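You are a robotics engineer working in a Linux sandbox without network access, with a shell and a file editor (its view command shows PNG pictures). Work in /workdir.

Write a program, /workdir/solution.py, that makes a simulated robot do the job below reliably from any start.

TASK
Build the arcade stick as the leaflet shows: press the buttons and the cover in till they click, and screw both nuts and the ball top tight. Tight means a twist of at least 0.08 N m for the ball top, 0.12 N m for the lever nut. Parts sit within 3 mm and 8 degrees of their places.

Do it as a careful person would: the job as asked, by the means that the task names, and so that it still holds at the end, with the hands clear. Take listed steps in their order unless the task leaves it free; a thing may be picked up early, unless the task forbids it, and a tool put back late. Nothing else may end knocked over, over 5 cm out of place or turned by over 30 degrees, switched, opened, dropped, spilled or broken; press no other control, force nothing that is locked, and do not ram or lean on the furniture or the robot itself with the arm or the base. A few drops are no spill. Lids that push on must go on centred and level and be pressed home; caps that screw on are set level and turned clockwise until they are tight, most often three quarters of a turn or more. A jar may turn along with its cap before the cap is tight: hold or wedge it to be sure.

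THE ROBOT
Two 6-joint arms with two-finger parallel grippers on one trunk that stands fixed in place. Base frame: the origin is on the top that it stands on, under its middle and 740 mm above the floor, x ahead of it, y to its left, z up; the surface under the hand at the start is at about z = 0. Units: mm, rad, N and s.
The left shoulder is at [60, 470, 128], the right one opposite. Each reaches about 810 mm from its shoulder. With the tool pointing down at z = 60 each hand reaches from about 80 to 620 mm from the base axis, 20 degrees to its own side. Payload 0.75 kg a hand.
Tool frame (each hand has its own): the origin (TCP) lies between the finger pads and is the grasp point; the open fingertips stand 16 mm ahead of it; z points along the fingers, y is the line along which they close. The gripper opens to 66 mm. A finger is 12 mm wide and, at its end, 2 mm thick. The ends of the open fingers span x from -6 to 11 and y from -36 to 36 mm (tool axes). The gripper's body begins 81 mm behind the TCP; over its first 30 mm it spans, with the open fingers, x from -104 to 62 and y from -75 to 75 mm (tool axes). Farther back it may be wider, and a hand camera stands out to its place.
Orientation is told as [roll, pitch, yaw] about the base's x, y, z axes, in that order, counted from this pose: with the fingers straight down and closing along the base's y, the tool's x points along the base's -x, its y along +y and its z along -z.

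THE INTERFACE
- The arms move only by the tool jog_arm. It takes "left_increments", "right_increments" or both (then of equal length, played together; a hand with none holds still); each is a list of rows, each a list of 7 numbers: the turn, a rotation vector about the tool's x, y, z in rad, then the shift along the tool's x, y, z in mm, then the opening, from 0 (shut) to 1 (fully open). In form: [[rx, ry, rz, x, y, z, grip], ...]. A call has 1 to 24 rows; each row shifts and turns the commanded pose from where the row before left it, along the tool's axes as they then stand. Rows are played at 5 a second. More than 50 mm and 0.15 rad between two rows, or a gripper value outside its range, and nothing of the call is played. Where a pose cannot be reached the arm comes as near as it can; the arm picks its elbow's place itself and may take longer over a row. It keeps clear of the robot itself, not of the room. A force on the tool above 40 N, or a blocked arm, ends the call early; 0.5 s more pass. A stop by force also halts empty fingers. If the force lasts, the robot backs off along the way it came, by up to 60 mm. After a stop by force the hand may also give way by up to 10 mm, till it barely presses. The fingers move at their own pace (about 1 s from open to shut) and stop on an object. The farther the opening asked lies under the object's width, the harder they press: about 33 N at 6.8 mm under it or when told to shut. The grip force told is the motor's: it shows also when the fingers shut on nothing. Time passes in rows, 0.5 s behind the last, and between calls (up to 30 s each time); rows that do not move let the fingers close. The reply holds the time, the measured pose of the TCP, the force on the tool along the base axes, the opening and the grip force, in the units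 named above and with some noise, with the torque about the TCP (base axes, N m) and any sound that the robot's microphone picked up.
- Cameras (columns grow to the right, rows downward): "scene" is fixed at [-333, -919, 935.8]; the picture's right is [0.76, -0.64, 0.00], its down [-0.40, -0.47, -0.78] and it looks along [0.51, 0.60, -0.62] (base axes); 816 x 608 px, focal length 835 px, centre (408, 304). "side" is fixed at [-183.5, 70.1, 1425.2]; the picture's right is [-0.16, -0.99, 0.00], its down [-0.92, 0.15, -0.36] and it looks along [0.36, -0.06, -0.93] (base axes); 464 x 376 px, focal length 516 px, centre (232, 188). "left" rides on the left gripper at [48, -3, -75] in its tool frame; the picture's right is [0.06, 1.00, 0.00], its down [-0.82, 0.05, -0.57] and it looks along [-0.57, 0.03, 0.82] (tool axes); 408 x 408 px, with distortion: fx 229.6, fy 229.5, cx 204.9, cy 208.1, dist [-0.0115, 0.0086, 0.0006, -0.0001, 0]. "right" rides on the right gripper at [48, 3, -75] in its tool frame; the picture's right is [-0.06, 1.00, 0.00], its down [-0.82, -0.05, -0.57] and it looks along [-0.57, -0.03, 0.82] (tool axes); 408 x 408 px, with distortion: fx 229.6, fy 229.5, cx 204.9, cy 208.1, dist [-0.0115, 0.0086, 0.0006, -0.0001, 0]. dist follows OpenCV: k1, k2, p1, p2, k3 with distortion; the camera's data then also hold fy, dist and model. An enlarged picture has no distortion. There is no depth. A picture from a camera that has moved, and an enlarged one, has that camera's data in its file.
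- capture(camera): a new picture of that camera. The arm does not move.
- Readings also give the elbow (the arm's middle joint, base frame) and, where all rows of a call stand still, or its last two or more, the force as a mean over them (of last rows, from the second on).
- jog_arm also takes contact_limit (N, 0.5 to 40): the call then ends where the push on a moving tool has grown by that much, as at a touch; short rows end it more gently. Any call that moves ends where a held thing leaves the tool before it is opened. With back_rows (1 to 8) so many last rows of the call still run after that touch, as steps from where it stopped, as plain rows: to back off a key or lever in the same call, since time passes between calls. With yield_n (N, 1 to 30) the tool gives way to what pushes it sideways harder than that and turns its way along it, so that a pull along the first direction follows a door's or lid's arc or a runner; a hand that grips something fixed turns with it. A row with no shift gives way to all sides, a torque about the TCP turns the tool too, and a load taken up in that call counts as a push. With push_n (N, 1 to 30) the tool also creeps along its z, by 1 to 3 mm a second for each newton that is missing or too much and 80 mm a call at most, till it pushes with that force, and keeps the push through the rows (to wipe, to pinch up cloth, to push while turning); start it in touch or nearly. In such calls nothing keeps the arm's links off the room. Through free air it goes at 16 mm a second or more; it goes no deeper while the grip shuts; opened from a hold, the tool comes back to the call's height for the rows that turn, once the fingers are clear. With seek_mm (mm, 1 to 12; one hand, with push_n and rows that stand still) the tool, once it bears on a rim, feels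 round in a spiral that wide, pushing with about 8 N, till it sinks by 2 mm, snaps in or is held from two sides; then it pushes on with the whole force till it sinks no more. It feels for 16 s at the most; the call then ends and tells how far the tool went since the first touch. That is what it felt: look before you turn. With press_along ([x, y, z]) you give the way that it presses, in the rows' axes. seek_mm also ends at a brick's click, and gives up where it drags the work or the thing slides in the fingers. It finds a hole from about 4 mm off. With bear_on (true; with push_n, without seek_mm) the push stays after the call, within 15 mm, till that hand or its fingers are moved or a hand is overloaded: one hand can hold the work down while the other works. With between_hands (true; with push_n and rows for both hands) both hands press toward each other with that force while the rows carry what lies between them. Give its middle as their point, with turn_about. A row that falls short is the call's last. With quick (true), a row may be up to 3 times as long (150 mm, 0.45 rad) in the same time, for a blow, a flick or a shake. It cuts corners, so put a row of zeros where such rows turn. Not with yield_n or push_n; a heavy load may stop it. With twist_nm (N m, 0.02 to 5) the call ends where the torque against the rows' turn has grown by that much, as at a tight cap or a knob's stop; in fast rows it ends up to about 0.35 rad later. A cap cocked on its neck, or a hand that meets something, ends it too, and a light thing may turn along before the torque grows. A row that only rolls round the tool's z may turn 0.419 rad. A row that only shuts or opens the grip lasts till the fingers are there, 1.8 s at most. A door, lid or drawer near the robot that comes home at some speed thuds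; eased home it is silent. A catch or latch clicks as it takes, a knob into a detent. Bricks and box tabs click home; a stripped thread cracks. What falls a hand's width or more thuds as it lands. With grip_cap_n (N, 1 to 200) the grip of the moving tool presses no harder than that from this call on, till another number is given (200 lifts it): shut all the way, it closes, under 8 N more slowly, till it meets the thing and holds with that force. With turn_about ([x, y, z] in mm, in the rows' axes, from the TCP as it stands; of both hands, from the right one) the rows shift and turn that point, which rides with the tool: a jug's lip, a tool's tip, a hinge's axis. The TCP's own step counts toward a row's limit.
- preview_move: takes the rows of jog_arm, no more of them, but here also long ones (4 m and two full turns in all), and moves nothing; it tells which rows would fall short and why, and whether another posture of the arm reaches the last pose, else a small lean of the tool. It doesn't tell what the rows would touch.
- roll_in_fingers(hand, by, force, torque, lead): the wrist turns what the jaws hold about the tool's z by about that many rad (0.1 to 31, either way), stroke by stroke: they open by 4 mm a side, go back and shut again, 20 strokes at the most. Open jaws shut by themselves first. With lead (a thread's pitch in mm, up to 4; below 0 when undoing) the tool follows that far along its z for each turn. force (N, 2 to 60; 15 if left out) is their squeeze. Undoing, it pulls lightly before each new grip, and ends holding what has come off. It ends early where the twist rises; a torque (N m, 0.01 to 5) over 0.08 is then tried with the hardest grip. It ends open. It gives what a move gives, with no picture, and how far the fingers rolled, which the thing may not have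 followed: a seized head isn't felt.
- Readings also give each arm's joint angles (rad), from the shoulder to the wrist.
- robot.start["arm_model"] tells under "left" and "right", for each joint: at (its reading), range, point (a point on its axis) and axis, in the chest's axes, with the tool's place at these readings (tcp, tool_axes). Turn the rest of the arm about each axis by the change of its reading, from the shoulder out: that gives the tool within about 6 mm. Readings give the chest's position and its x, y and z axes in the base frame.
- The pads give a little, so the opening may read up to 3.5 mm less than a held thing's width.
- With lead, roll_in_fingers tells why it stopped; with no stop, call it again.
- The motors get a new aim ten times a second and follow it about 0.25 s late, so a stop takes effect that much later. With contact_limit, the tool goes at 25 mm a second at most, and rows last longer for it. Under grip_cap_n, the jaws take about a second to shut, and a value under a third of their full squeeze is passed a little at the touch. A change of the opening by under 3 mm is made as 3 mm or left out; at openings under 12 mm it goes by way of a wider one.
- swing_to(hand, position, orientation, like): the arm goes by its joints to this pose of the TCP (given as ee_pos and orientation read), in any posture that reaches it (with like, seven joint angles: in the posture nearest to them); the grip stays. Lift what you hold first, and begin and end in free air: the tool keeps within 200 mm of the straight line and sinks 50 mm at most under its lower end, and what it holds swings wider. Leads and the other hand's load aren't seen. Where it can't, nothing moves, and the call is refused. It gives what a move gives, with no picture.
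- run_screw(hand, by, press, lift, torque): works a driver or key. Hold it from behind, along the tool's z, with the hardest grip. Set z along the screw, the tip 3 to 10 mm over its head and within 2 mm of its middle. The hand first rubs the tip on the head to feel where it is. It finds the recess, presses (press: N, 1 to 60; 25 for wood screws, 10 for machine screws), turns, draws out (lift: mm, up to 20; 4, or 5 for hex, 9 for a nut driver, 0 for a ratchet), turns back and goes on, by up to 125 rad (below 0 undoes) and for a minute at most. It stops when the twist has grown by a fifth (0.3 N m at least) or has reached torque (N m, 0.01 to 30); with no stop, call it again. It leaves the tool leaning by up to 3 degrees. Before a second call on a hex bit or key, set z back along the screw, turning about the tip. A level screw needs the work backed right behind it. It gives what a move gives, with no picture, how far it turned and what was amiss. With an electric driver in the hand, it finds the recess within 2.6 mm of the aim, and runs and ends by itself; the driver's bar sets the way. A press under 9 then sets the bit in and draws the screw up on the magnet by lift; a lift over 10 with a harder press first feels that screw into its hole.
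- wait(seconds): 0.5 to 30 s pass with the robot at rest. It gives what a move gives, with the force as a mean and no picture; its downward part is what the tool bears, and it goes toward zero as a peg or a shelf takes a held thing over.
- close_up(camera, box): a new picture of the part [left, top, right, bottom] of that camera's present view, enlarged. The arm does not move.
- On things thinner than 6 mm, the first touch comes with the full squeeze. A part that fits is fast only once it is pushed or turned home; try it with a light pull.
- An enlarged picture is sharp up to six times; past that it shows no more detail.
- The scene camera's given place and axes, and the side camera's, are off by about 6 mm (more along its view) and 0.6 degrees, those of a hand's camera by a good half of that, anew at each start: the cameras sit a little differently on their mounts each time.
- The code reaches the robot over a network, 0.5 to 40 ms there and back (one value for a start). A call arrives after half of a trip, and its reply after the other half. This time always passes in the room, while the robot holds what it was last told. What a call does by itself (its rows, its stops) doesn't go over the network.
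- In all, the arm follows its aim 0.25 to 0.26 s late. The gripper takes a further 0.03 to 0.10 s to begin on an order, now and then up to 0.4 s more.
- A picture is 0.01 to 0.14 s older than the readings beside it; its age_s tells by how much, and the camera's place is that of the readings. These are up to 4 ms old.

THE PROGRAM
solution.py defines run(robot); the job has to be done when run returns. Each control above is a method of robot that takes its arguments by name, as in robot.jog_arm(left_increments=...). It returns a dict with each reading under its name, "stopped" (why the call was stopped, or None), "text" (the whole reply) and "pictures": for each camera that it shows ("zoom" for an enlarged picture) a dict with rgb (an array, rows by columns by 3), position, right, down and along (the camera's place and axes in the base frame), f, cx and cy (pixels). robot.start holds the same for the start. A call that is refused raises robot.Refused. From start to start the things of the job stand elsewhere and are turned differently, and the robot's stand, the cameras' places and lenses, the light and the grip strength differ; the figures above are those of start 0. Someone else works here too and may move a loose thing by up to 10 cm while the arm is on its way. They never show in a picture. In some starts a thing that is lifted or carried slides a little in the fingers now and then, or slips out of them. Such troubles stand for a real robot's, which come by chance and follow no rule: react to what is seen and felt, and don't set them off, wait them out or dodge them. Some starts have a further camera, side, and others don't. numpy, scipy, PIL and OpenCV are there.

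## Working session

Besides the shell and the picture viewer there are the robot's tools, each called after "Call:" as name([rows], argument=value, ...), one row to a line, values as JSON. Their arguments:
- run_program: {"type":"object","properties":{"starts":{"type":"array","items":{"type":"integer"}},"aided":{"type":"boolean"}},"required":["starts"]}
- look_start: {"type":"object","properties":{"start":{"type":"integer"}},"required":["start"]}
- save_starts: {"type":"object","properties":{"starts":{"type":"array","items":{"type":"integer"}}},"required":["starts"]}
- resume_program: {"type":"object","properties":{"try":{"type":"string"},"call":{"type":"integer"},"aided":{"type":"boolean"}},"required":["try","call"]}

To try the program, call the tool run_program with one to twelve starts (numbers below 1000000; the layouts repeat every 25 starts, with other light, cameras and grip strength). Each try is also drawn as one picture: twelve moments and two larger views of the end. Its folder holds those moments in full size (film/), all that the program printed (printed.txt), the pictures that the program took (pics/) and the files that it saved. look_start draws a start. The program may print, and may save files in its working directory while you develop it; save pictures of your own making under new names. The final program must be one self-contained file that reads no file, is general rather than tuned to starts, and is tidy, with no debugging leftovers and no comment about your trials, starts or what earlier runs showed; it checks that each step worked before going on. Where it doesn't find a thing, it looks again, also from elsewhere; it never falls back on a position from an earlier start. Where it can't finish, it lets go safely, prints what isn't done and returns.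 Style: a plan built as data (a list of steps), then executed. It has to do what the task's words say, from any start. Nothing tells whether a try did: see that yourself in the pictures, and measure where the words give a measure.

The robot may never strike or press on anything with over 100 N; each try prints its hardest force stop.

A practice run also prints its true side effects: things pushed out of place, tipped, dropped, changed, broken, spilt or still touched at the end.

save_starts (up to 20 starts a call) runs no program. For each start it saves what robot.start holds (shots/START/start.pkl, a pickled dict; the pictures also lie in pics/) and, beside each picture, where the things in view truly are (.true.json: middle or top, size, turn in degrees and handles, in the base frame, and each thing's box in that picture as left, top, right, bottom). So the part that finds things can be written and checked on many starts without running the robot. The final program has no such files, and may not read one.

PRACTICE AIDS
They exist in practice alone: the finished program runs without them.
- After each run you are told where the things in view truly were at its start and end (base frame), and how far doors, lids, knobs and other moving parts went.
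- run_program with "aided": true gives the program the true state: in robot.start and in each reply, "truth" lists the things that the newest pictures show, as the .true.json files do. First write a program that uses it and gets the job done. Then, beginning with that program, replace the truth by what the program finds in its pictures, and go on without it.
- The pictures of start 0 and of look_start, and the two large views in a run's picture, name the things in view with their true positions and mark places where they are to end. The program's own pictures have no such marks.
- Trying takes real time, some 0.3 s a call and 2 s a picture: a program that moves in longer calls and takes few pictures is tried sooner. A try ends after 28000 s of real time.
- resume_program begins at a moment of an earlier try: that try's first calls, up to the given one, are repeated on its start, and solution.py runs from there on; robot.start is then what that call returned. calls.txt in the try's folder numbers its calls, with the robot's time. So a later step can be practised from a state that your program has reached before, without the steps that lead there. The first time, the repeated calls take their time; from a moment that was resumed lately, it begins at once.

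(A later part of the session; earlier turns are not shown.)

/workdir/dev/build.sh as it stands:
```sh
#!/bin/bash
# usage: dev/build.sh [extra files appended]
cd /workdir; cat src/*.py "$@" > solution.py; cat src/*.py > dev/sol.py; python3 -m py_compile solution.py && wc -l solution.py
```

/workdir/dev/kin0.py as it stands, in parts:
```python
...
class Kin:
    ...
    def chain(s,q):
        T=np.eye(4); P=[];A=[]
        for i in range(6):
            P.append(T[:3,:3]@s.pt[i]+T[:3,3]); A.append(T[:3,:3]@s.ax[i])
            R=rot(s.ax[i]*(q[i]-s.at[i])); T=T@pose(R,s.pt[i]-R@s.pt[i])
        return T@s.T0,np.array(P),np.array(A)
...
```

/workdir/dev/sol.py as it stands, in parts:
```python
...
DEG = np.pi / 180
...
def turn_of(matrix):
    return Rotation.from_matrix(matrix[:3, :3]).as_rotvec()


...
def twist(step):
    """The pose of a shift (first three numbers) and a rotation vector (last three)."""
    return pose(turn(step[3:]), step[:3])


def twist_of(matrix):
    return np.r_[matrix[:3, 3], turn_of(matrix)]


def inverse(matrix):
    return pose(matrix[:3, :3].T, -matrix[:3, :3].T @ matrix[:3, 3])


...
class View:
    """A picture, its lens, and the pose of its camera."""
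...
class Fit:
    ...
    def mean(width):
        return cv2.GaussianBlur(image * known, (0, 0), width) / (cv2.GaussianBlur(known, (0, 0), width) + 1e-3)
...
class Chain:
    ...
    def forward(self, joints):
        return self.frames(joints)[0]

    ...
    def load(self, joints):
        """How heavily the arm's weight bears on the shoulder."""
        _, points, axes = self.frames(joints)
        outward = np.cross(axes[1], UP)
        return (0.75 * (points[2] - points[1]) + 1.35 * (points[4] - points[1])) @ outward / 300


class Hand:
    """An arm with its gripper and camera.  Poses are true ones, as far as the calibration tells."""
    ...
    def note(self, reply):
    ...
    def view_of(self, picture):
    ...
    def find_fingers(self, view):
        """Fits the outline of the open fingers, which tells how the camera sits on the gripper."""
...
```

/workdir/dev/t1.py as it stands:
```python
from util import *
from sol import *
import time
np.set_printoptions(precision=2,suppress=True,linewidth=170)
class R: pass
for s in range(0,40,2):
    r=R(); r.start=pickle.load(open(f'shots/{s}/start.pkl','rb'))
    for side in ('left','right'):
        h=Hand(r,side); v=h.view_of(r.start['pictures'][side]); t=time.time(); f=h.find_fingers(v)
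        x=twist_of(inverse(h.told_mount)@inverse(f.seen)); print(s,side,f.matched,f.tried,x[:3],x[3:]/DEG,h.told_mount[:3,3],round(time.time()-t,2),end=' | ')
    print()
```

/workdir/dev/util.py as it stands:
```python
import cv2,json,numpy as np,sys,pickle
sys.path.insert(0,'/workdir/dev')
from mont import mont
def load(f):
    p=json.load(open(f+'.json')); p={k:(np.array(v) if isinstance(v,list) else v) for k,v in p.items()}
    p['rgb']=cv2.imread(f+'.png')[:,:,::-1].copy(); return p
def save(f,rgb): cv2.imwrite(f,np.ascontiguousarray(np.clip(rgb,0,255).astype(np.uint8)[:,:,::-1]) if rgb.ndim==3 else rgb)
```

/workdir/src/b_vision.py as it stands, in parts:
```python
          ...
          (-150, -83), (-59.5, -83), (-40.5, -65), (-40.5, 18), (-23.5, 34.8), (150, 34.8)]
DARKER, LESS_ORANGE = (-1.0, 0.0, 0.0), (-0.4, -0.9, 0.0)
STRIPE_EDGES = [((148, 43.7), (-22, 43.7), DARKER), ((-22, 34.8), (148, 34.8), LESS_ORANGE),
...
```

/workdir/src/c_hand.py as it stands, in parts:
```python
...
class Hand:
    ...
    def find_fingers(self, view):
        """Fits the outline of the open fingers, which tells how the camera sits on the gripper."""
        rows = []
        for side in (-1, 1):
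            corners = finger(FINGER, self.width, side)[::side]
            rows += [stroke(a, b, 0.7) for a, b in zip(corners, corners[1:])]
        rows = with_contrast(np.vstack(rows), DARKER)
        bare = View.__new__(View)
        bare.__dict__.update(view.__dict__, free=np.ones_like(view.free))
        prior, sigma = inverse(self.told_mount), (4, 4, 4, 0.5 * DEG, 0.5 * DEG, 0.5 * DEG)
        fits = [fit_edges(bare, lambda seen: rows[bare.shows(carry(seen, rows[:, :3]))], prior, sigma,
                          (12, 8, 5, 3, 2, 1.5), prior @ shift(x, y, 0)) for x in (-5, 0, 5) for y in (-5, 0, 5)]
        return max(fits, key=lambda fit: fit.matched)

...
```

```bash
cd /workdir && cat dev/vis0.py dev/f1.py dev/kin0.py dev/e2.py dev/mont.py; ls runs runs/*
```

```text
import cv2, numpy as np
from kin0 import *
HALF=0.5
class View:
    def __init__(s,p):
        s.rgb=p['rgb']; s.f=np.array([p['f'],p.get('fy',p['f'])]); s.c=np.array([p['cx'],p['cy']])-HALF
        s.dist=np.array(p.get('dist',np.zeros(5)),float)
        s.told=pose(ortho(np.array([p['right'],p['down'],p['along']]).T),p['position'])
        l=np.log(cv2.GaussianBlur(s.rgb.astype(np.float32),(0,0),0.6)+20)
        s.im=np.dstack([l.mean(2),2*(l[...,0]-l[...,2]),2*l[...,1]-l[...,0]-l[...,2]])
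    def px(s,Y):
        x=Y[...,:2]/np.maximum(Y[...,2:],1); r2=(x*x).sum(-1,keepdims=True); k1,k2,p1,p2,k3=s.dist
        r2=np.minimum(r2,3)
        a,b=x[...,:1],x[...,1:]
        x=x*(1+r2*(k1+r2*(k2+r2*k3)))+np.concatenate([2*p1*a*b+p2*(r2+2*a*a),p1*(r2+2*b*b)+2*p2*a*b],-1)
        return x*s.f+s.c
    def at(s,uv,im=None):
        uv=uv.astype(np.float32)
        return cv2.remap(s.im if im is None else im,uv[...,0],uv[...,1],cv2.INTER_LINEAR,borderMode=cv2.BORDER_REPLICATE)
    def inside(s,uv,m=0):
        h,w=s.rgb.shape[:2]; return (uv[...,0]>=m)&(uv[...,1]>=m)&(uv[...,0]<=w-1-m)&(uv[...,1]<=h-1-m)
def app(T,X): return np.asarray(X,float)@T[:3,:3].T+T[:3,3]
def seg(a,b,step=3):
    a=np.array([*a,0.]);b=np.array([*b,0.]);L=np.linalg.norm(b-a);n=max(2,int(L/step))
    t=(b-a)/L; return np.c_[a+(b-a)*((np.arange(n)+.5)/n)[:,None],np.tile([t[1],-t[0],0],(n,1))]
def ring(c,r,step=3,a0=0,a1=2*np.pi):
    n=max(3,int(r*(a1-a0)/step)); a=a0+(np.arange(n)+.5)/n*(a1-a0); N=np.c_[np.cos(a),np.sin(a),0*a]
    return np.c_[np.array([*c,0])+r*N,N]
def box(c,w,h,r=0,step=3):
    x,y=c; a,b=w/2,h/2
    E=[seg((x-a+r,y-b),(x+a-r,y-b),step),seg((x+a,y-b+r),(x+a,y+b-r),step),seg((x+a-r,y+b),(x-a+r,y+b),step),seg((x-a,y+b-r),(x-a,y-b+r),step)]
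    return np.vstack(E)
BIG=[(-6,-17),(-6,-58),(35,-5),(35,-46),(76,-5),(76,-46),(117,-12),(117,-53)]
SMALL=[(35,62),(76,62),(117,62)]
def case_edges():
    E=[]
    def add(e,w): E.append(np.c_[e,np.tile(w,(len(e),1))])
    for c in BIG: add(ring(c,15.2),[0,0,0])
    for c in SMALL: add(ring(c,12.2),[0,0,0])
    add(box((-82,62),76,44,1),[0,0,0]); add(box((-92,-26),58,58,1),[0,0,0]); add(box((0,0),300,190,12),[0,0,0])
    B=[-1,0,0]; O=[-.4,-.9,0]
    add(seg((148,43.7),(-22,43.7)),B); add(seg((-22,34.8),(148,34.8)),O)
    add(seg((-61,-74),(-148,-74)),B); add(seg((-148,-82.9),(-61,-82.9)),O)
    add(seg((-40.5,-56),(-40.5,17)),B); add(seg((-42.8,17),(-42.8,-56)),B)
    return np.vstack(E)
CE=case_edges()
def template():
    T=np.zeros((190,300),np.float32)
    P=lambda x,y:(int(round((x+150-.5)*16)),int(round((y+95-.5)*16)))
    for c in BIG: cv2.circle(T,P(*c),int(15.2*16),1,-1,8,4)
    for c in SMALL: cv2.circle(T,P(*c),int(12.2*16),1,-1,8,4)
    cv2.rectangle(T,P(-121,-55),P(-63,3),1,-1,8,4); cv2.rectangle(T,P(-120,40),P(-44,84),.6,-1,8,4)
    cv2.fillPoly(T,[np.array([P(*p) for p in [(150,43.7),(-24.5,43.7),(-42.8,19),(-42.8,-58),(-60.5,-74),(-150,-74),(-150,-83),(-59.5,-83),(-40.5,-65),(-40.5,18),(-23.5,34.8),(150,34.8)]])],3,8,4)
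    return T
TPL=template()
def hp(a,m,s0=2,s1=12):
    g=lambda x,s:cv2.GaussianBlur(x,(0,0),s)
    return (g(a*m,s0)/(g(m,s0)+1e-3)-g(a*m,s1)/(g(m,s1)+1e-3))*m
def coarse(V,T,mask,R=50,yaws=np.arange(-10,11,2.5)):
    # T case->camera
    u,v=np.meshgrid(np.arange(-150-R,150+R,2)+1.,np.arange(-95-R,95+R,2)+1.)
    t=cv2.resize(TPL,None,fx=.5,fy=.5,interpolation=cv2.INTER_AREA); t=hp(t,np.ones_like(t),1,6)
    best=(-1e9,None)
    for yaw in yaws:
      for sc in (0.93,1,1.07):
        T1=T@pose(rot([0,0,np.radians(yaw)]),[0,0,0]); 
        c=inv(T1)[:3,3]; T1=T1@pose(np.eye(3),[0,0,c[2]*(1-sc)])
        Y=app(T1,np.dstack([u,v,0*u])); uv=V.px(Y)
        m=(V.inside(uv)&(Y[...,2]>20)&(Y[...,2]<600)).astype(np.float32)*(V.at(uv,mask)>.99)
        w=np.clip(hp(V.at(uv)[...,1],m,1,6),-.5,.5)
        S=cv2.matchTemplate(w,t,cv2.TM_CCORR)/np.sqrt(cv2.matchTemplate(w*w,np.ones_like(t),cv2.TM_CCORR)+5)/np.sqrt(cv2.matchTemplate(m,t*t,cv2.TM_CCORR)+50)
        _,mx,_,(i,j)=cv2.minMaxLoc(S)
        if mx>best[0]: best=(mx,T1@pose(np.eye(3),[2*i-R,2*j-R,0]))
    return best
def twist(x): return pose(rot(x[3:]),x[:3])
def track(V,T,E,mask,radii=(6,4,3,2,1.5,1.2),prior=None):
    X,N,W=E[:,:3],E[:,3:6],E[:,6:9]; Tn=np.cross(N,[0,0,1])
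    for R in radii:
        Y=app(T,X); uv=V.px(Y); d=V.px(app(T,X+.1*Tn))-uv; n=np.c_[d[:,1],-d[:,0]]; n/=np.linalg.norm(n,axis=1)[:,None]+1e-12
        n*=np.sign(((V.px(app(T,X+.1*N))-uv)*n).sum(1))[:,None]
        h=int(np.ceil(R*2*2))+2; t=np.arange(-h,h+1)*.5
        Q=uv[:,None]+t[None,:,None]*n[:,None]
        ok=(Y[:,2]>20)&V.inside(uv,3)&(V.at(uv[None],mask)[0]>.99)
        P=V.at(Q); D=P[:,2:]-P[:,:-2]
        g=np.where(np.abs(W).sum(1)[:,None]>0,np.maximum((D*W[:,None]).sum(2),0),np.linalg.norm(D,axis=2)); t=t[1:-1]
        pk=np.zeros_like(g,bool); pk[:,1:-1]=(g[:,1:-1]>=g[:,:-2])&(g[:,1:-1]>g[:,2:])
        sc=pk*np.minimum(g,.25+.1*g)*np.exp(-.5*(t/R)**2); k=np.clip(sc.argmax(1),1,len(t)-2); i=np.arange(len(k))
        a,b,c=g[i,k-1],g[i,k],g[i,k+1]; off=t[k]+.25*np.clip((a-c)/(a-2*b+c-1e-9),-1,1)
        w0=ok*(sc[i,k]>0)*np.clip((b-.02)/.1,0,1); goal=uv+off[:,None]*n
        for it in range(4):
            r=((V.px(app(T,X))-goal)*n).sum(1)
            J=np.stack([((V.px(app(T@twist(np.eye(6)[j]*e),X))-goal)*n).sum(1)-r for j,e in enumerate([1e-2]*3+[1e-4]*3)],1)/np.array([1e-2]*3+[1e-4]*3)
            w=w0/(1+(r/(R/3))**2)**2
            H=J.T@(J*w[:,None]); x=-np.linalg.solve(H+np.diag([1e-3]*3+[10]*3),J.T@(w*r)); T=T@twist(x)
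    good=(w0>.2)&(np.abs(r)<.6)
    return T,H,good.sum(),ok.sum(),np.sqrt((w*r*r).sum()/w.sum()),goal[good]
def finger_mask(V):
    m=np.ones(V.rgb.shape[:2],np.float32)
    cv2.fillPoly(m,[np.array([[0,180],[140,150],[140,205],[40,408],[0,408]]),np.array([[408,195],[268,160],[268,215],[345,408],[408,408]])],0); return m
from util import *
from vis0 import *
from scipy.optimize import least_squares
np.set_printoptions(precision=2,suppress=True,linewidth=170)
H=[]
for s in (1,7,8):
    log=pickle.load(open(f'runs/006_start{s}/log.pkl','rb'))
    for side in ('left','right'):
        E=[e for e in log if e['kind']=='pic' and 'dist' not in e['pic'] and e['side']==side][:4]
        k=Kin(dict(arm_model=log[0]['model']),side)
        V=[View(e['pic']) for e in E]
        M=inv(k.fk(E[0]['q']))@V[0].told
        print(s,side,M[:3,3],M[:3,:3].T.ravel())
        H.append((V,[e['r'][side+'_width'] for e in E],M))
g0=np.array([5,0,1.5, -4,0,16, -8,0, 12,14.])
def verts(g,w,sg):
    xa,ya,tb,xc,yc,zc,xd,yd,xe,ye=g
    P=np.array([[xe,ye,-10],[xa,ya+tb,16],[xa,ya,16],[xc,yc,zc],[xd,yd,-15]]); P[:,1]=(P[:,1]+w/2)*sg; return P
def samples(g,w):
    X=[];T=[]
    for sg in (1,-1):
        P=verts(g,w,sg)
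        for i,n in enumerate((14,3,8,14)):
            t=(np.arange(n)+1)/(n+1); X.append(P[i]+t[:,None]*(P[i+1]-P[i])); T.append(np.tile((P[i+1]-P[i])*sg,(n,1)))
    T=np.vstack(T); return np.vstack(X),T/np.linalg.norm(T,axis=1)[:,None]
def cam(M,m): return inv(pose(np.eye(3),m[:3])@M@twist(np.r_[0,0,0,np.radians(m[3:])]))
ms=np.zeros((6,6)); g=g0.copy()
for R in (25,16,10,6,4,3,2,2):
    obs=[]
    for h,(Vs,ws,M) in enumerate(H):
        for V,w in zip(Vs,ws):
            X,T=samples(g,w); C=cam(M,ms[h]); uv=V.px(app(C,X)); d=V.px(app(C,X+.1*T))-uv; n=np.c_[-d[:,1],d[:,0]]/np.linalg.norm(d,axis=1)[:,None]
            t=np.arange(-4*R,4*R+1)*.5; P=V.at(uv[:,None]+t[None,:,None]*n[:,None])[...,0]; D=(P[:,2:]-P[:,:-2])*np.exp(-.5*(t[1:-1]/R)**2)
            k=np.clip(D.argmax(1),1,D.shape[1]-2); i=np.arange(len(k)); a,b,c=D[i,k-1],D[i,k],D[i,k+1]
            off=t[1:-1][k]+.25*np.clip((a-c)/(a-2*b+c-1e-9),-1,1)
            obs.append((h,V,w,uv+off[:,None]*n,n,V.inside(uv,3)*(b>.05)))
    def f(x):
        r=[((V.px(app(cam(H[h][2],x[10+6*h:16+6*h]),samples(x[:10],w)[0]))-goal)*n).sum(1)*ok for h,V,w,goal,n,ok in obs]
        r=np.hstack(r); r=r/np.sqrt(1+(r/(R/2))**2)/(R/4)
        return np.r_[r,(x[10:].reshape(6,6)/[3.5,3.5,3.5,.35,.35,.35]).ravel(),(x[:10]-g0)/5]
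    x=least_squares(f,np.r_[g,ms.ravel()]).x; g=x[:10]; ms=x[10:].reshape(6,6)
    print(R,g,np.sqrt((f(x)**2).mean())*R/4)
print(ms)
ims=[]
for h,V,w,goal,n,ok in obs[::3]:
    im=cv2.resize(V.rgb,None,fx=2,fy=2)[150:700]
    for p in V.px(app(cam(H[h][2],ms[h]),samples(g,w)[0])): cv2.circle(im,(int(2*p[0]+1),int(2*p[1]+1-150)),2,(255,0,0),-1)
    ims.append(im[:,:,::-1])
mont(ims[:6],'v/a.png',3,544)
import numpy as np, time, pickle
from scipy.spatial.transform import Rotation as Rot
DOWN=np.diag([-1.,1,-1])
LIVE=[0,1,3,4,5,6]
def rot(v): 
    v=np.asarray(v,float); a=np.linalg.norm(v)
    if a<1e-12: return np.eye(3)
    k=v/a; K=np.array([[0,-k[2],k[1]],[k[2],0,-k[0]],[-k[1],k[0],0]])
    return np.eye(3)+np.sin(a)*K+(1-np.cos(a))*K@K
def logr(R): return Rot.from_matrix(R).as_rotvec()
def pose(R,p):
    T=np.eye(4); T[:3,:3]=R; T[:3,3]=p; return T
def inv(T): return pose(T[:3,:3].T,-T[:3,:3].T@T[:3,3])
def ortho(R):
    u,_,v=np.linalg.svd(R); return u@v
def ori(rpy): return Rot.from_euler('xyz',rpy).as_matrix()@DOWN
def rpy(R): return Rot.from_matrix(R@DOWN).as_euler('xyz')
def down(p,yaw=0,pitch=0,roll=0): return pose(rot([0,0,yaw])@rot([0,pitch,0])@rot([roll,0,0])@DOWN,p)
class Kin:
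    def __init__(s,start,side):
        m=start['arm_model'][side]; c=np.array([0,0,128.])
        s.at=np.array(m['at'])[LIVE]; s.rng=np.array(m['range'])[LIVE]
        s.pt=np.array(m['point'])[LIVE]+c; s.ax=np.array(m['axis'])[LIVE]; s.ax/=np.linalg.norm(s.ax,axis=1)[:,None]
        s.T0=pose(ortho(np.array(m['tool_axes']).T),np.array(m['tcp'])+c)
    def chain(s,q):
        T=np.eye(4); P=[];A=[]
        for i in range(6):
            P.append(T[:3,:3]@s.pt[i]+T[:3,3]); A.append(T[:3,:3]@s.ax[i])
            R=rot(s.ax[i]*(q[i]-s.at[i])); T=T@pose(R,s.pt[i]-R@s.pt[i])
        return T@s.T0,np.array(P),np.array(A)
    def fk(s,q): return s.chain(q)[0]
    def jac(s,q):
        T,P,A=s.chain(q); return T,np.vstack([np.cross(A,T[:3,3]-P).T,A.T])
    def ik(s,G,q):
        q=np.array(q,float)
        for _ in range(60):
            T,J=s.jac(q); e=np.r_[G[:3,3]-T[:3,3],logr(G[:3,:3]@T[:3,:3].T)]
            W=np.array([1,1,1,200,200,200.])
            if np.linalg.norm(e*W)<1e-3: break
            J=J*W[:,None]; d=np.linalg.solve(J.T@J+1*np.eye(6),J.T@(e*W))
            q+=d*min(1,0.3/np.abs(d).max())
        return q
class Arm:
    def __init__(s,robot,side,log):
        s.robot=robot; s.side=side; s.kin=Kin(robot.start,side); s.log=log; s.grip=1.
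        s.note(robot.start); s.cmd=s.T.copy(); s.qc=s.q.copy()
    def note(s,r):
        s.r=r; s.T=pose(ori(r[s.side+'_orientation']),r[s.side+'_ee_pos'])
        s.qr=np.array(r[s.side+'_joint angles'])[LIVE]; s.q=s.kin.ik(s.T,s.qr)
    def rec(s,kind,**k):
        s.log.append(dict(kind=kind,side=s.side,r={a:b for a,b in s.r.items() if a not in('text','pictures','arm_model','truth')},cmd=s.cmd.copy(),qc=s.qc.copy(),q=s.q.copy(),**k))
    def swing(s,G):
        r=s.robot.swing_to(hand=s.side,position=G[:3,3].tolist(),orientation=rpy(G[:3,:3]).tolist(),like=s.r[s.side+'_joint angles'])
        s.note(r); s.cmd=G.copy(); s.qc=s.kin.ik(G,s.q); s.rec('swing'); return r
    def play(s,poses,**k):
        rows=[]
        for G in poses:
            D=inv(s.cmd)@G; rows.append([*map(float,logr(D[:3,:3])),*map(float,D[:3,3]),float(s.grip)]); s.cmd=G.copy(); s.qc=s.kin.ik(G,s.qc)
        for i in range(0,len(rows),24):
            r=s.robot.jog_arm(**{s.side+'_increments':rows[i:i+24]},**k)
        s.note(r); s.rec('jog')
        if r['stopped']: print('stopped',r['stopped'])
        return r
    def line(s,G,step=30,rstep=0.12,rest=1,**k):
        A=s.cmd; w=logr(G[:3,:3]@A[:3,:3].T); d=G[:3,3]-A[:3,3]
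        n=int(max(1,np.ceil(np.linalg.norm(d)/step),np.ceil(np.linalg.norm(w)/rstep)))
        return s.play([pose(rot(w*t)@A[:3,:3],A[:3,3]+d*t) for t in np.arange(1,n+1)/n]+[G]*rest,**k)
    def shot(s,box=None):
        r=s.robot.capture(camera=s.side) if box is None else s.robot.close_up(camera=s.side,box=box)
        p=list(r['pictures'].values())[0]; s.rec('pic',pic=p); return p
def run(robot):
    log=[]
    L=Arm(robot,'left',log); R=Arm(robot,'right',log)
    rng=np.random.default_rng(1)
    case=[t for t in robot.start['truth'] if 'case' in t['name']][0]; log.append(dict(kind='truth',truth=robot.start['truth'],model=robot.start['arm_model']))
    c=np.array(case['centre'])
    L.swing(down([280,380,240],0)); R.swing(down([280,-380,240],0))
    for A,sg in ((L,1),(R,-1)):
        n=0
        while n<34:
            if n<18:
                yaw=rng.uniform(-2.4,1.0)*sg; h=rng.uniform(110,230)
                tgt=c[:2]+[rng.uniform(-50,50),rng.uniform(-100,100)]
                back=(h+25)*0.4-48
                G=down([tgt[0]-back*np.cos(yaw),tgt[1]-back*np.sin(yaw),h],yaw)
            else:
                p=np.array([rng.uniform(150,400),sg*rng.uniform(100,350),rng.uniform(150,260)])
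                d=c-p; yaw=np.arctan2(d[1],d[0])+rng.uniform(-.3,.3)
                el=np.arctan2(np.hypot(d[0],d[1]),p[2]+25)
                G=down(p,yaw,-(el-0.45)*rng.uniform(.3,1),rng.uniform(-.2,.2))
            q=A.kin.ik(G,A.qc)
            if np.linalg.norm(A.kin.fk(q)-G)>.1 or (q<A.kin.rng[:,0]+.1).any() or (q>A.kin.rng[:,1]-.1).any() or G[0,3]<150 or G[0,3]>400: continue
            n+=1
            # path in joint space
            k=int(np.ceil(np.abs(q-A.qc).max()/0.05))
            q0=A.qc.copy(); P=[]
            for t in np.arange(1,k+1)/k: P.append(A.kin.fk(q0+(q-q0)*t))
            A.play(P+P[-1:]*2)
            A.shot()
            if n%6==0:
                A.play([G]*2); A.shot()
        A.line(pose(A.cmd[:3,:3],[*A.cmd[:2,3],250]))
        A.line(down([280,sg*380,240],0))
        for g in (1,.75,.5,.25,0):
            A.grip=g; A.play([A.cmd]*5); A.shot([104,100,304,300])
        A.grip=1
    pickle.dump(log,open('log.pkl','wb'))
import sys,cv2,numpy as np
def mont(files,out,cols=2,w=None,label=True):
    ims=[cv2.imread(f) if isinstance(f,str) else f for f in files]
    if w is None: w=ims[0].shape[1]
    ims2=[]
    for f,i in zip(files,ims):
        s=w/i.shape[1]
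        i=cv2.resize(i,None,fx=s,fy=s,interpolation=cv2.INTER_AREA if s<1 else cv2.INTER_CUBIC) if s!=1 else i.copy()
        if label and isinstance(f,str): cv2.putText(i,f.split('/')[-1][:-4],(3,13),0,0.45,(255,0,255),1)
        ims2.append(i)
    h=max(i.shape[0] for i in ims2)
    rows=(len(ims2)+cols-1)//cols
    M=np.zeros((rows*h,cols*w,3),np.uint8)
    for k,i in enumerate(ims2):
        M[k//cols*h:k//cols*h+i.shape[0],k%cols*w:k%cols*w+min(w,i.shape[1])]=i[:,:w]
    cv2.imwrite(out,M)
if __name__=='__main__':
    mont(sys.argv[4:],sys.argv[1],int(sys.argv[2]),int(sys.argv[3]))
runs:
003_start3
004_start0
005_start5
006_start1
006_start7
006_start8
007_start1

runs/003_start3:
calls.txt
film
film.png
pics
printed.txt
solution.py

runs/004_start0:
calls.txt
film
film.png
pics
printed.txt
solution.py

runs/005_start5:
calls.txt
film
film.png
log.pkl
pics
printed.txt
solution.py

runs/006_start1:
calls.txt
film
film.png
log.pkl
pics
printed.txt
solution.py

runs/006_start7:
calls.txt
film
film.png
log.pkl
pics
printed.txt
solution.py

runs/006_start8:
calls.txt
film
film.png
log.pkl
pics
printed.txt
solution.py

runs/007_start1:
calls.txt
film
film.png
log.pkl
pics
printed.txt
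solution.py
```

View /workdir/start0/pics/000_scene.png

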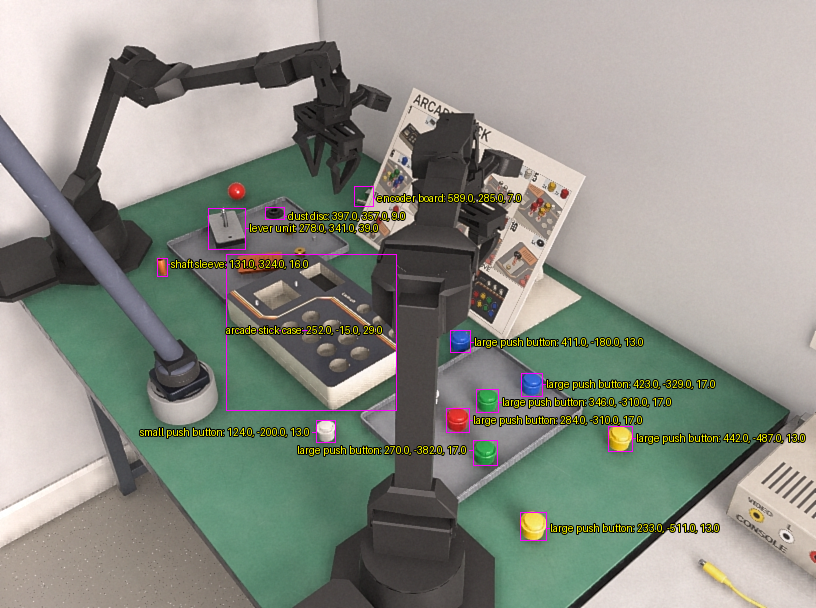

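View /workdir/start0/pics/000_left.png

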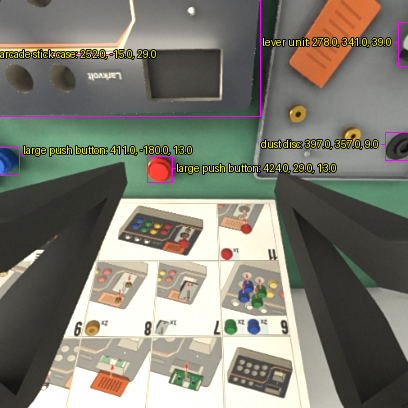

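```bash
cd /workdir && sed -i 's/rows = with_contrast(np.vstack(rows), DARKER)/rows = with_contrast(np.vstack(rows), LIGHTER)/' src/c_hand.py && sed -i 's/^DARKER, LESS_ORANGE = (-1.0, 0.0, 0.0), (-0.4, -0.9, 0.0)/LIGHTER, DARKER, LESS_ORANGE = (1.0, 0.0, 0.0), (-1.0, 0.0, 0.0), (-0.4, -0.9, 0.0)/' src/b_vision.py && dev/build.sh && python3 dev/t1.py; cat dev/a2.py | head -50
```

```text
636 solution.py
0 left 195 210 [1.67 0.58 2.02] [ 0.26 -0.2  -0.31] [ 47.72  -3.   -75.2 ] 0.09 | 0 right 192 210 [0.5  0.64 4.98] [ 0.19 -0.3  -0.11] [ 47.38   2.78 -73.54] 0.09 | 
2 left 200 210 [-1.86  1.81 -0.87] [ 0.06  0.08 -0.23] [ 47.48  -2.97 -75.1 ] 0.09 | 2 right 207 210 [1.18 4.3  6.24] [ 0.3  -0.1   0.07] [ 47.67   3.01 -73.92] 0.09 | 
4 left 192 210 [-1.85  2.62  1.37] [ 0.3  -0.06  0.01] [ 47.53  -2.7  -75.11] 0.09 | 4 right 210 210 [-0.51 -0.3  -5.94] [ 0.11 -0.02 -0.29] [ 47.57   3.38 -73.97] 0.09 | 
6 left 203 210 [-1.67  5.99  6.57] [ 0.09  0.16 -0.06] [ 48.17  -3.12 -75.19] 0.09 | 6 right 189 210 [0.01 5.13 0.54] [ 0.23 -0.16  0.13] [ 48.25   2.66 -73.39] 0.1 | 
8 left 198 210 [-1.42 -3.33 -0.26] [-0.02  0.13  0.1 ] [ 47.57  -2.65 -75.11] 0.1 | 8 right 204 210 [-2.51  3.67  1.39] [ 0.16 -0.38 -0.06] [ 47.42   2.88 -73.68] 0.1 | 
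10 left 197 210 [1.23 7.72 6.77] [ 0.36 -0.08 -0.12] [ 48.58  -3.13 -74.97] 0.11 | 10 right 210 210 [-1.09  0.82  3.25] [ 0.06 -0.12 -0.09] [ 48.56   3.02 -73.4 ] 0.11 | 
12 left 205 210 [1.55 0.43 1.16] [ 0.22  0.19 -0.26] [ 47.68  -3.25 -75.21] 0.12 | 12 right 208 210 [2.07 3.95 8.65] [ 0.36 -0.13 -0.  ] [ 47.56   2.28 -73.38] 0.1 | 
14 left 200 210 [-1.98  2.11  2.69] [ 0.22  0.18 -0.54] [ 48.17  -2.94 -75.39] 0.1 | 14 right 190 210 [-2.98  6.25  5.97] [ 0.23 -0.16  0.29] [ 48.45   3.24 -73.3 ] 0.11 | 
16 left 207 210 [1.3  3.34 2.8 ] [ 0.24  0.11 -0.05] [ 47.98  -2.82 -75.5 ] 0.12 | 16 right 202 210 [-1.72  4.83  2.75] [ 0.2  -0.59  0.24] [ 48.32   2.64 -73.59] 0.11 | 
18 left 209 210 [3.25 0.66 1.86] [ 0.25  0.22 -0.07] [ 48.12  -3.03 -74.9 ] 0.12 | 18 right 205 210 [ 3.5   2.09 -0.68] [ 0.09 -0.26  0.51] [ 48.57   2.57 -73.39] 0.1 | 
20 left 206 210 [-1.8   3.98  0.09] [ 0.32  0.38 -0.26] [ 48.18  -2.5  -75.  ] 0.1 | 20 right 193 210 [ 3.6   0.06 -2.72] [-0.05 -0.09  0.06] [ 48.15   3.17 -73.79] 0.11 | 
22 left 208 210 [-0.41  1.53  0.43] [-0.22  0.18 -0.09] [ 48.03  -3.12 -75.3 ] 0.11 | 22 right 191 210 [-0.69  4.24  6.39] [ 0.13 -0.26  0.01] [ 47.81   2.06 -73.49] 0.1 | 
24 left 210 210 [-0.81  1.56  1.94] [ 0.06  0.02 -0.22] [ 47.78  -3.07 -75.2 ] 0.11 | 24 right 210 210 [-0.78  3.93 -0.92] [0.11 0.1  0.15] [ 48.46   2.16 -73.29] 0.1 | 
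26 left 197 210 [-2.84  2.17  6.62] [ 0.26  0.13 -0.09] [ 47.88  -2.9  -74.91] 0.09 | 26 right 206 210 [-2.5   3.04 -6.3 ] [ 0.09 -0.18 -0.  ] [ 47.36   2.83 -73.81] 0.1 | 
28 left 209 210 [1.58 0.39 0.03] [-0.18  0.03 -0.02] [ 47.72  -3.24 -75.  ] 0.1 | 28 right 201 210 [-1.5   3.98  7.76] [-0.23 -0.43 -0.05] [ 47.24   2.69 -73.93] 0.1 | 
30 left 200 210 [-0.36  5.49  1.38] [ 0.22  0.23 -0.16] [ 48.07  -2.79 -75.3 ] 0.09 | 30 right 181 210 [-1.64  5.81  9.65] [-0.02 -0.11  0.06] [ 48.54   3.38 -73.33] 0.09 | 
32 left 156 210 [3.21 6.39 3.43] [ 0.3  -0.01  0.6 ] [ 47.98  -2.45 -75.  ] 0.09 | 32 right 194 210 [ 0.38  3.76 -5.81] [ 0.28 -0.37  0.07] [ 48.05   3.63 -73.41] 0.09 | 
34 left 197 210 [ 0.56  5.38 -1.04] [ 0.28 -0.06  0.08] [ 47.9   -2.73 -74.95] 0.08 | 34 right 192 210 [ 1.25  5.72 -3.21] [ 0.26 -0.29  0.16] [ 47.81   3.46 -73.71] 0.09 | 
36 left 203 210 [1.42 0.95 5.41] [ 0.13  0.13 -0.18] [ 48.02  -2.92 -75.3 ] 0.09 | 36 right 191 210 [3.77 2.35 2.65] [-0.14 -0.24 -0.33] [ 48.11   3.26 -73.8 ] 0.09 | 
38 left 203 210 [ 0.48  4.17 -0.62] [ 0.21  0.03 -0.1 ] [ 47.75  -2.8  -74.97] 0.1 | 38 right 200 210 [-3.3   1.75 -2.96] [ 0.09 -0.1   0.15] [ 47.39   2.58 -73.74] 0.11 | 
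from util import *
from vis0 import *
from scipy.optimize import least_squares
np.set_printoptions(precision=2,suppress=True,linewidth=170)
D=pickle.load(open('v/cal.pkl','rb'))
def feats(k,q):
    T,P,A=k.chain(q); g=np.array([0,0,-1.])
    mom=lambda j,p: A[j]@np.cross(p-P[j],g)/300
    hand=T[:3,3]-T[:3,2]*100
    t=np.zeros(6)
    pts=[(P[1]+P[2])/2,P[2],(P[2]+P[4])/2,P[4],hand]; ms=[.8,.0,.7,.1,.9]; first=[1,1,2,3,4]
    for j in range(1,6):
        t[j]=sum(m*mom(j,p) for p,m,f in zip(pts,ms,[1,1,2,3,5]) if f>=j)
    return t
for s in (1,7,8):
  for side in ('left','right'):
    d=[e for e in D if e['s']==s and e['side']==side and e['g']>.7*e['n'] and np.linalg.norm(e['T'][:3,3])<430]
    k=Kin(dict(arm_model=d[0]['model']),side)
    M=inv(k.fk(d[0]['q']))@d[0]['told']
    for e in d:
        e['qq']=k.ik(e['told']@inv(M),e['q']); e['t']=feats(k,e['qq']); e['dir']=np.sign(e['qq']-e['qprev']) if e['qprev'] is not None else np.zeros(6)
    def res(x,mode):
        R=[]
        for e in d:
            dq=x[:6].copy()
            if mode>=1: dq+=x[12:18]*e['t']
            if mode>=2: dq+=x[18:24]*e['dir']
            if mode>=3: dq+=x[24:30]*np.tanh(e['t']/.01)
            C=k.fk(e['qq']+dq*np.pi/180)@M@twist(np.r_[x[6:9],np.radians(x[9:12])])
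            K=e['K']@twist(np.r_[x[30:32],0,0,0,np.radians(x[32])])
            Cm=K@inv(e['T']); tip=np.array([0,0,90,1.])
            R.append(np.r_[((Cm-C)@tip)[:3],np.degrees(logr(Cm[:3,:3]@C[:3,:3].T))])
        return np.array(R)
    for mode in (0,1,2,3):
        sig=np.r_[[3]*6,[4]*3,[.4]*3,[2]*6,[1]*6,[1]*6,.4,.4,.4]
        f=lambda x:np.r_[(res(x,mode)/[.3,.3,.3,.1,.1,.1]).ravel(),x/sig]
        x=least_squares(f,np.zeros(33)).x
        print(s,side,len(d),mode,'rms',np.sqrt((res(x,mode)**2).mean(0)))
        if mode>=2: print('    off',x[:6],'mount',x[6:12],'\n    comp',x[12:18],'dir',x[18:24],'gs',x[24:30],x[30:])
```

```bash
cd /workdir && cat dev/a1.py && cat > dev/t2.py <<'EOF'
from util import *
from sol import *
import sol,time
np.set_printoptions(precision=2,suppress=True,linewidth=170)
class R: pass
X={'left':[],'right':[]}; M={'left':[],'right':[]}
for s in range(0,40):
    r=R(); r.start=pickle.load(open(f'shots/{s}/start.pkl','rb'))
    for side in ('left','right'):
        h=Hand(r,side); v=h.view_of(r.start['pictures'][side]); f=h.find_fingers(v)
        m=inverse(f.seen); X[side].append(np.r_[m[:3,3],turn_of(inverse(h.told_mount)@m)/DEG]); M[side].append(h.told_mount)
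for side in X:
    x=np.array(X[side]); m=np.array(M[side]); print(side,x.mean(0),x.std(0),m[:,:3,3].mean(0),m[:,:3,3].std(0)); print(np.round(m[:,:3,:3].mean(0).T,4).tolist(), m[:,:3,:3].std(0).max())
print(r.start['arm_model']['left'].keys()); print(r.start['arm_model']['left'])
print({k:v for k,v in r.start['pictures']['left'].items() if k!='rgb'})
EOF
python3 dev/t2.py
```

```text
from util import *
from vis0 import *
np.set_printoptions(precision=2,suppress=True,linewidth=150)
out=[];ims=[]
for s in (1,7,8):
    log=pickle.load(open(f'runs/006_start{s}/log.pkl','rb'))
    case=log[0]['truth'][0]; K=pose(rot([0,0,np.radians(case['yaw'])]),[*case['centre'][:2],50])
    for i,e in enumerate(log):
        if e['kind']!='pic' or 'dist' not in e['pic']: continue
        V=View(e['pic']); m=finger_mask(V); T0=inv(V.told)@K
        sc,T=coarse(V,T0,m); T,H,g,n,rms,pts=track(V,T,CE,m,(8,6,6,4,4,3,2,1.5,1.2))
        C=K@inv(T)
        print(s,i,e['side'],round(sc,2),g,n,round(rms,2),C[:3,3]-V.told[:3,3],np.degrees(logr(C[:3,:3]@V.told[:3,:3].T)))
        out.append(dict(s=s,i=i,side=e['side'],T=T,H=H,g=g,n=n,told=V.told,q=e['q'],qc=e['qc'],K=K,model=log[0]['model'],r=e['r'],qprev=log[i-2]['q'] if 'q' in log[i-2] else None))
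        im=cv2.resize(V.rgb,None,fx=2,fy=2)
        for p in V.px(app(T,CE[:,:3])): cv2.circle(im,(int(2*p[0]+1),int(2*p[1]+1)),1,(255,0,0),-1) if abs(p).max()<2000 else 0
        for p in pts: cv2.circle(im,(int(2*p[0]+1),int(2*p[1]+1)),1,(0,255,255),-1)
        ims.append(im[:,:,::-1])
pickle.dump(out,open('v/cal.pkl','wb'))
mont(ims[3::19],'v/a.png',4,408)
left [ 44.82  -3.   -74.83   0.17   0.09  -0.07] [2.5  2.26 2.8  0.17 0.14 0.23] [ 47.96  -2.9  -75.1 ] [0.28 0.23 0.15]
[[0.0595, 0.9982, -0.0001], [-0.8169, 0.0487, -0.5747], [-0.5737, 0.0343, 0.8184]] 0.0013866084942478528
right [ 44.04   2.84 -74.04   0.13  -0.2    0.05] [3.34 2.1  3.41 0.15 0.15 0.18] [ 47.97   2.95 -73.56] [0.48 0.45 0.21]
[[-0.0601, 0.9982, 0.0001], [-0.817, -0.0491, -0.5746], [-0.5735, -0.0347, 0.8184]] 0.0010891776829900768
dict_keys(['at', 'range', 'point', 'axis', 'slides', 'tcp', 'tool_axes'])
{'at': [1.06936, 0.46356, 0.00017, 0.74718, 0.00087, 1.9429, 1.06762], 'range': [[-3.05433, 3.05433], [-1.81514, 1.22173], [0.0, 0.0], [0.03491, 3.10669], [-3.05433, 3.05433], [-1.8326, 2.19911], [-3.05433, 3.05433]], 'point': [[60.0, 470.0, -48.0], [60.0, 470.0, 0.0], [60.0, 470.0, 0.0], [150.1, 305.7, 241.8], [240.0, 141.5, 312.2], [285.0, 59.5, 347.4], [284.3, 60.5, 242.7]], 'axis': [[0.0, 0.0, -1.0], [0.8769, 0.4806, 0.0], [0.0, 0.0, 0.0], [0.8769, 0.4806, 0.0], [-0.4498, 0.8207, -0.3523], [0.8771, 0.4804, -0.0008], [0.0064, -0.0102, 0.9999]], 'slides': [False, False, False, False, False, False, False], 'tcp': [283.8, 61.5, 147.7], 'tool_axes': [[-1.0, 0.0013, 0.0057], [0.0014, 0.9999, 0.0102], [-0.0056, 0.0102, -0.9999]]}
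{'position': array([236.3,  58.2, 351.2]), 'right': array([-0.06,  1.  ,  0.01]), 'down': array([0.82, 0.04, 0.57]), 'along': array([ 0.57,  0.04, -0.82]), 'f': 229.6, 'cx': 204.9, 'cy': 208.1, 'fy': 229.5, 'dist': array([-0.01,  0.01,  0.  , -0.  ,  0.  ]), 'model': 'radial', 'age_s': 0.134}
```

```bash
cd /workdir && cat > dev/t2.py <<'EOF'
from util import *
from sol import *
np.set_printoptions(precision=2,suppress=True,linewidth=170)
class R: pass
for s in (1,7,8):
    log=pickle.load(open(f'runs/006_start{s}/log.pkl','rb'))
    r=R(); r.start=pickle.load(open(f'shots/{s}/start.pkl','rb'))
    for side in ('left','right'):
        h=Hand(r,side); m=[]
        for e in log:
            if e['kind']=='pic' and e['side']==side:
                h.note(e['r']); m.append(twist_of(inverse(h.told_mount)@inverse(h.chain.forward(h.joints))@View(e['pic']).told))
        m=np.array(m); m[:,3:]*=1000; t=h.told_mount@twist(np.r_[np.median(m,0)[:3],0,0,0])
        print(s,side,h.told_mount[:3,3],t[:3,3],np.median(m,0),m.std(0),m[-5:].std(0))
print(log[5]['r']); print(repr(log[5]['r']['left_orientation'][0]))
np.set_printoptions(precision=8)
print({k:v for k,v in log[-1]['pic'].items() if k!='rgb'})
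print({k:v for k,v in r.start.items() if k not in('pictures','arm_model','text','truth')})
print(r.start['text'])
EOF
python3 dev/t2.py
```

```text
1 left [ 47.57  -2.99 -75.12] [ 47.82  -2.74 -75.11] [ 0.27 -0.2  -0.13  0.23 -0.61 -1.  ] [0.16 0.17 0.14 0.67 0.63 0.59] [0.06 0.14 0.09 0.45 0.46 0.52]
1 right [ 47.56   2.73 -73.7 ] [ 48.05   2.42 -73.58] [-0.33 -0.46 -0.17  0.06  0.5   0.1 ] [0.27 0.37 0.27 0.67 0.64 0.59] [0.12 0.24 0.08 0.22 0.65 0.68]
7 left [ 47.67  -2.69 -75.21] [ 47.99  -2.7  -75.13] [ 0.01 -0.31 -0.12  0.47 -0.57 -1.07] [0.19 0.19 0.16 0.62 0.7  0.59] [0.14 0.16 0.13 0.37 0.54 0.7 ]
7 right [ 47.21   3.18 -73.6 ] [ 47.58   2.58 -73.59] [-0.62 -0.28 -0.19 -0.57 -0.56  0.42] [0.46 0.18 0.22 0.58 0.69 0.62] [0.02 0.02 0.03 0.18 0.44 0.64]
8 left [ 47.57  -2.65 -75.11] [ 47.9   -2.74 -75.09] [-0.08 -0.28 -0.17  0.1   0.11 -0.31] [0.2  0.2  0.21 0.62 0.65 0.61] [0.15 0.05 0.03 0.37 0.27 0.38]
8 right [ 47.42   2.88 -73.68] [ 47.59   2.66 -73.56] [-0.23 -0.2   0.01 -1.38  0.28  0.53] [0.49 0.25 0.18 0.71 0.6  0.62] [0.06 0.15 0.05 0.18 0.66 0.26]
{'stopped': None, 'clock': 11.7, 'left_ee_pos': [300.8, -6.9, 153.1], 'left_orientation': [-0.007, 0.019, -1.333], 'left_force': [-4.5, 8.4, -3.2], 'left_mean force': [-4.75, 8.72, -2.79], 'left_wrist_torque': [-0.11, -0.07, 0.03], 'left_width': 66.0, 'left_finger_force': 0.2, 'left_joint angles': [1.103, 0.709, 0.0, 0.744, 0.002, 1.71, -0.232], 'left_elbow': [168.1, 256.1, 317.2], 'right_ee_pos': [281.1, -379.7, 234.3], 'right_orientation': [-0.009, 0.021, -0.002], 'right_force': [2.6, 1.4, 1.2], 'right_mean force': [2.23, 1.34, 0.7], 'right_wrist_torque': [-0.05, 0.06, 0.0], 'right_width': 66.0, 'right_finger_force': 0.0, 'right_joint angles': [0.389, -0.382, 0.0, 1.936, 0.0, 1.611, 0.389], 'right_elbow': [8.0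, -490.8, 428.9], "left joints allow a turn about the tool's z of": [2.793, -3.142], 'chest position': [-0.0, 0.1, 128.0], 'chest axes': [[1.0, 0.0, 0.0], [0.0, 1.0, 0.0], [0.0, 0.0, 1.0]]}
-0.007
{'position': array([ 234.3, -375.5,  309.7]), 'right': array([ 0.063 ,  0.9979, -0.007 ]), 'down': array([ 0.8234, -0.0481,  0.5654]), 'along': array([ 0.5639, -0.0414, -0.8248]), 'f': 466.5, 'cx': 205.7, 'cy': 220.7, 'age_s': 0.118}
{'stopped': None, 'clock': 0.0, 'left_ee_pos': [338.8, 103.3, 229.3], 'left_orientation': [0.012, 0.009, -0.001], 'left_force': [-0.5, -0.3, 0.6], 'left_wrist_torque': [-0.05, 0.02, 0.0], 'left_width': 66.0, 'left_finger_force': 0.1, 'left_joint angles': [0.92, 0.382, 0.0, 1.038, 0.0, 1.735, 0.918], 'left_elbow': [161.1, 337.1, 383.9], 'right_ee_pos': [296.7, -193.7, 291.4], 'right_orientation': [-0.007, 0.003, 0.0], 'right_force': [-0.1, 1.1, -0.1], 'right_wrist_torque': [-0.03, -0.01, -0.01], 'right_width': 66.0, 'right_finger_force': 0.1, 'right_joint angles': [0.862, 0.044, 0.0, 1.306, -0.002, 1.801, 0.862], 'right_elbow': [107.1, -414.8, 425.1], 'chest position': [-0.0, 0.1, 128.0], 'chest axes': [[1.0, 0.0, 0.0], [0.0, 1.0, 0.0], [0.0, 0.0, 1.0]]}
clock: 0.0
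left_ee_pos: [338.8, 103.3, 229.3]
left_orientation: [0.012, 0.009, -0.001]
left_force: [-0.5, -0.3, 0.6]
left_wrist_torque: [-0.05, 0.02, 0.0]
left_width: 66.0
left_finger_force: 0.1
left_joint angles: [0.92, 0.382, 0.0, 1.038, 0.0, 1.735, 0.918]
left_elbow: [161.1, 337.1, 383.9]
right_ee_pos: [296.7, -193.7, 291.4]
right_orientation: [-0.007, 0.003, 0.0]
right_force: [-0.1, 1.1, -0.1]
right_wrist_torque: [-0.03, -0.01, -0.01]
right_width: 66.0
right_finger_force: 0.1
right_joint angles: [0.862, 0.044, 0.0, 1.306, -0.002, 1.801, 0.862]
right_elbow: [107.1, -414.8, 425.1]
chest position: [-0.0, 0.1, 128.0]
chest axes: [[1.0, 0.0, 0.0], [0.0, 1.0, 0.0], [0.0, 0.0, 1.0]]
```

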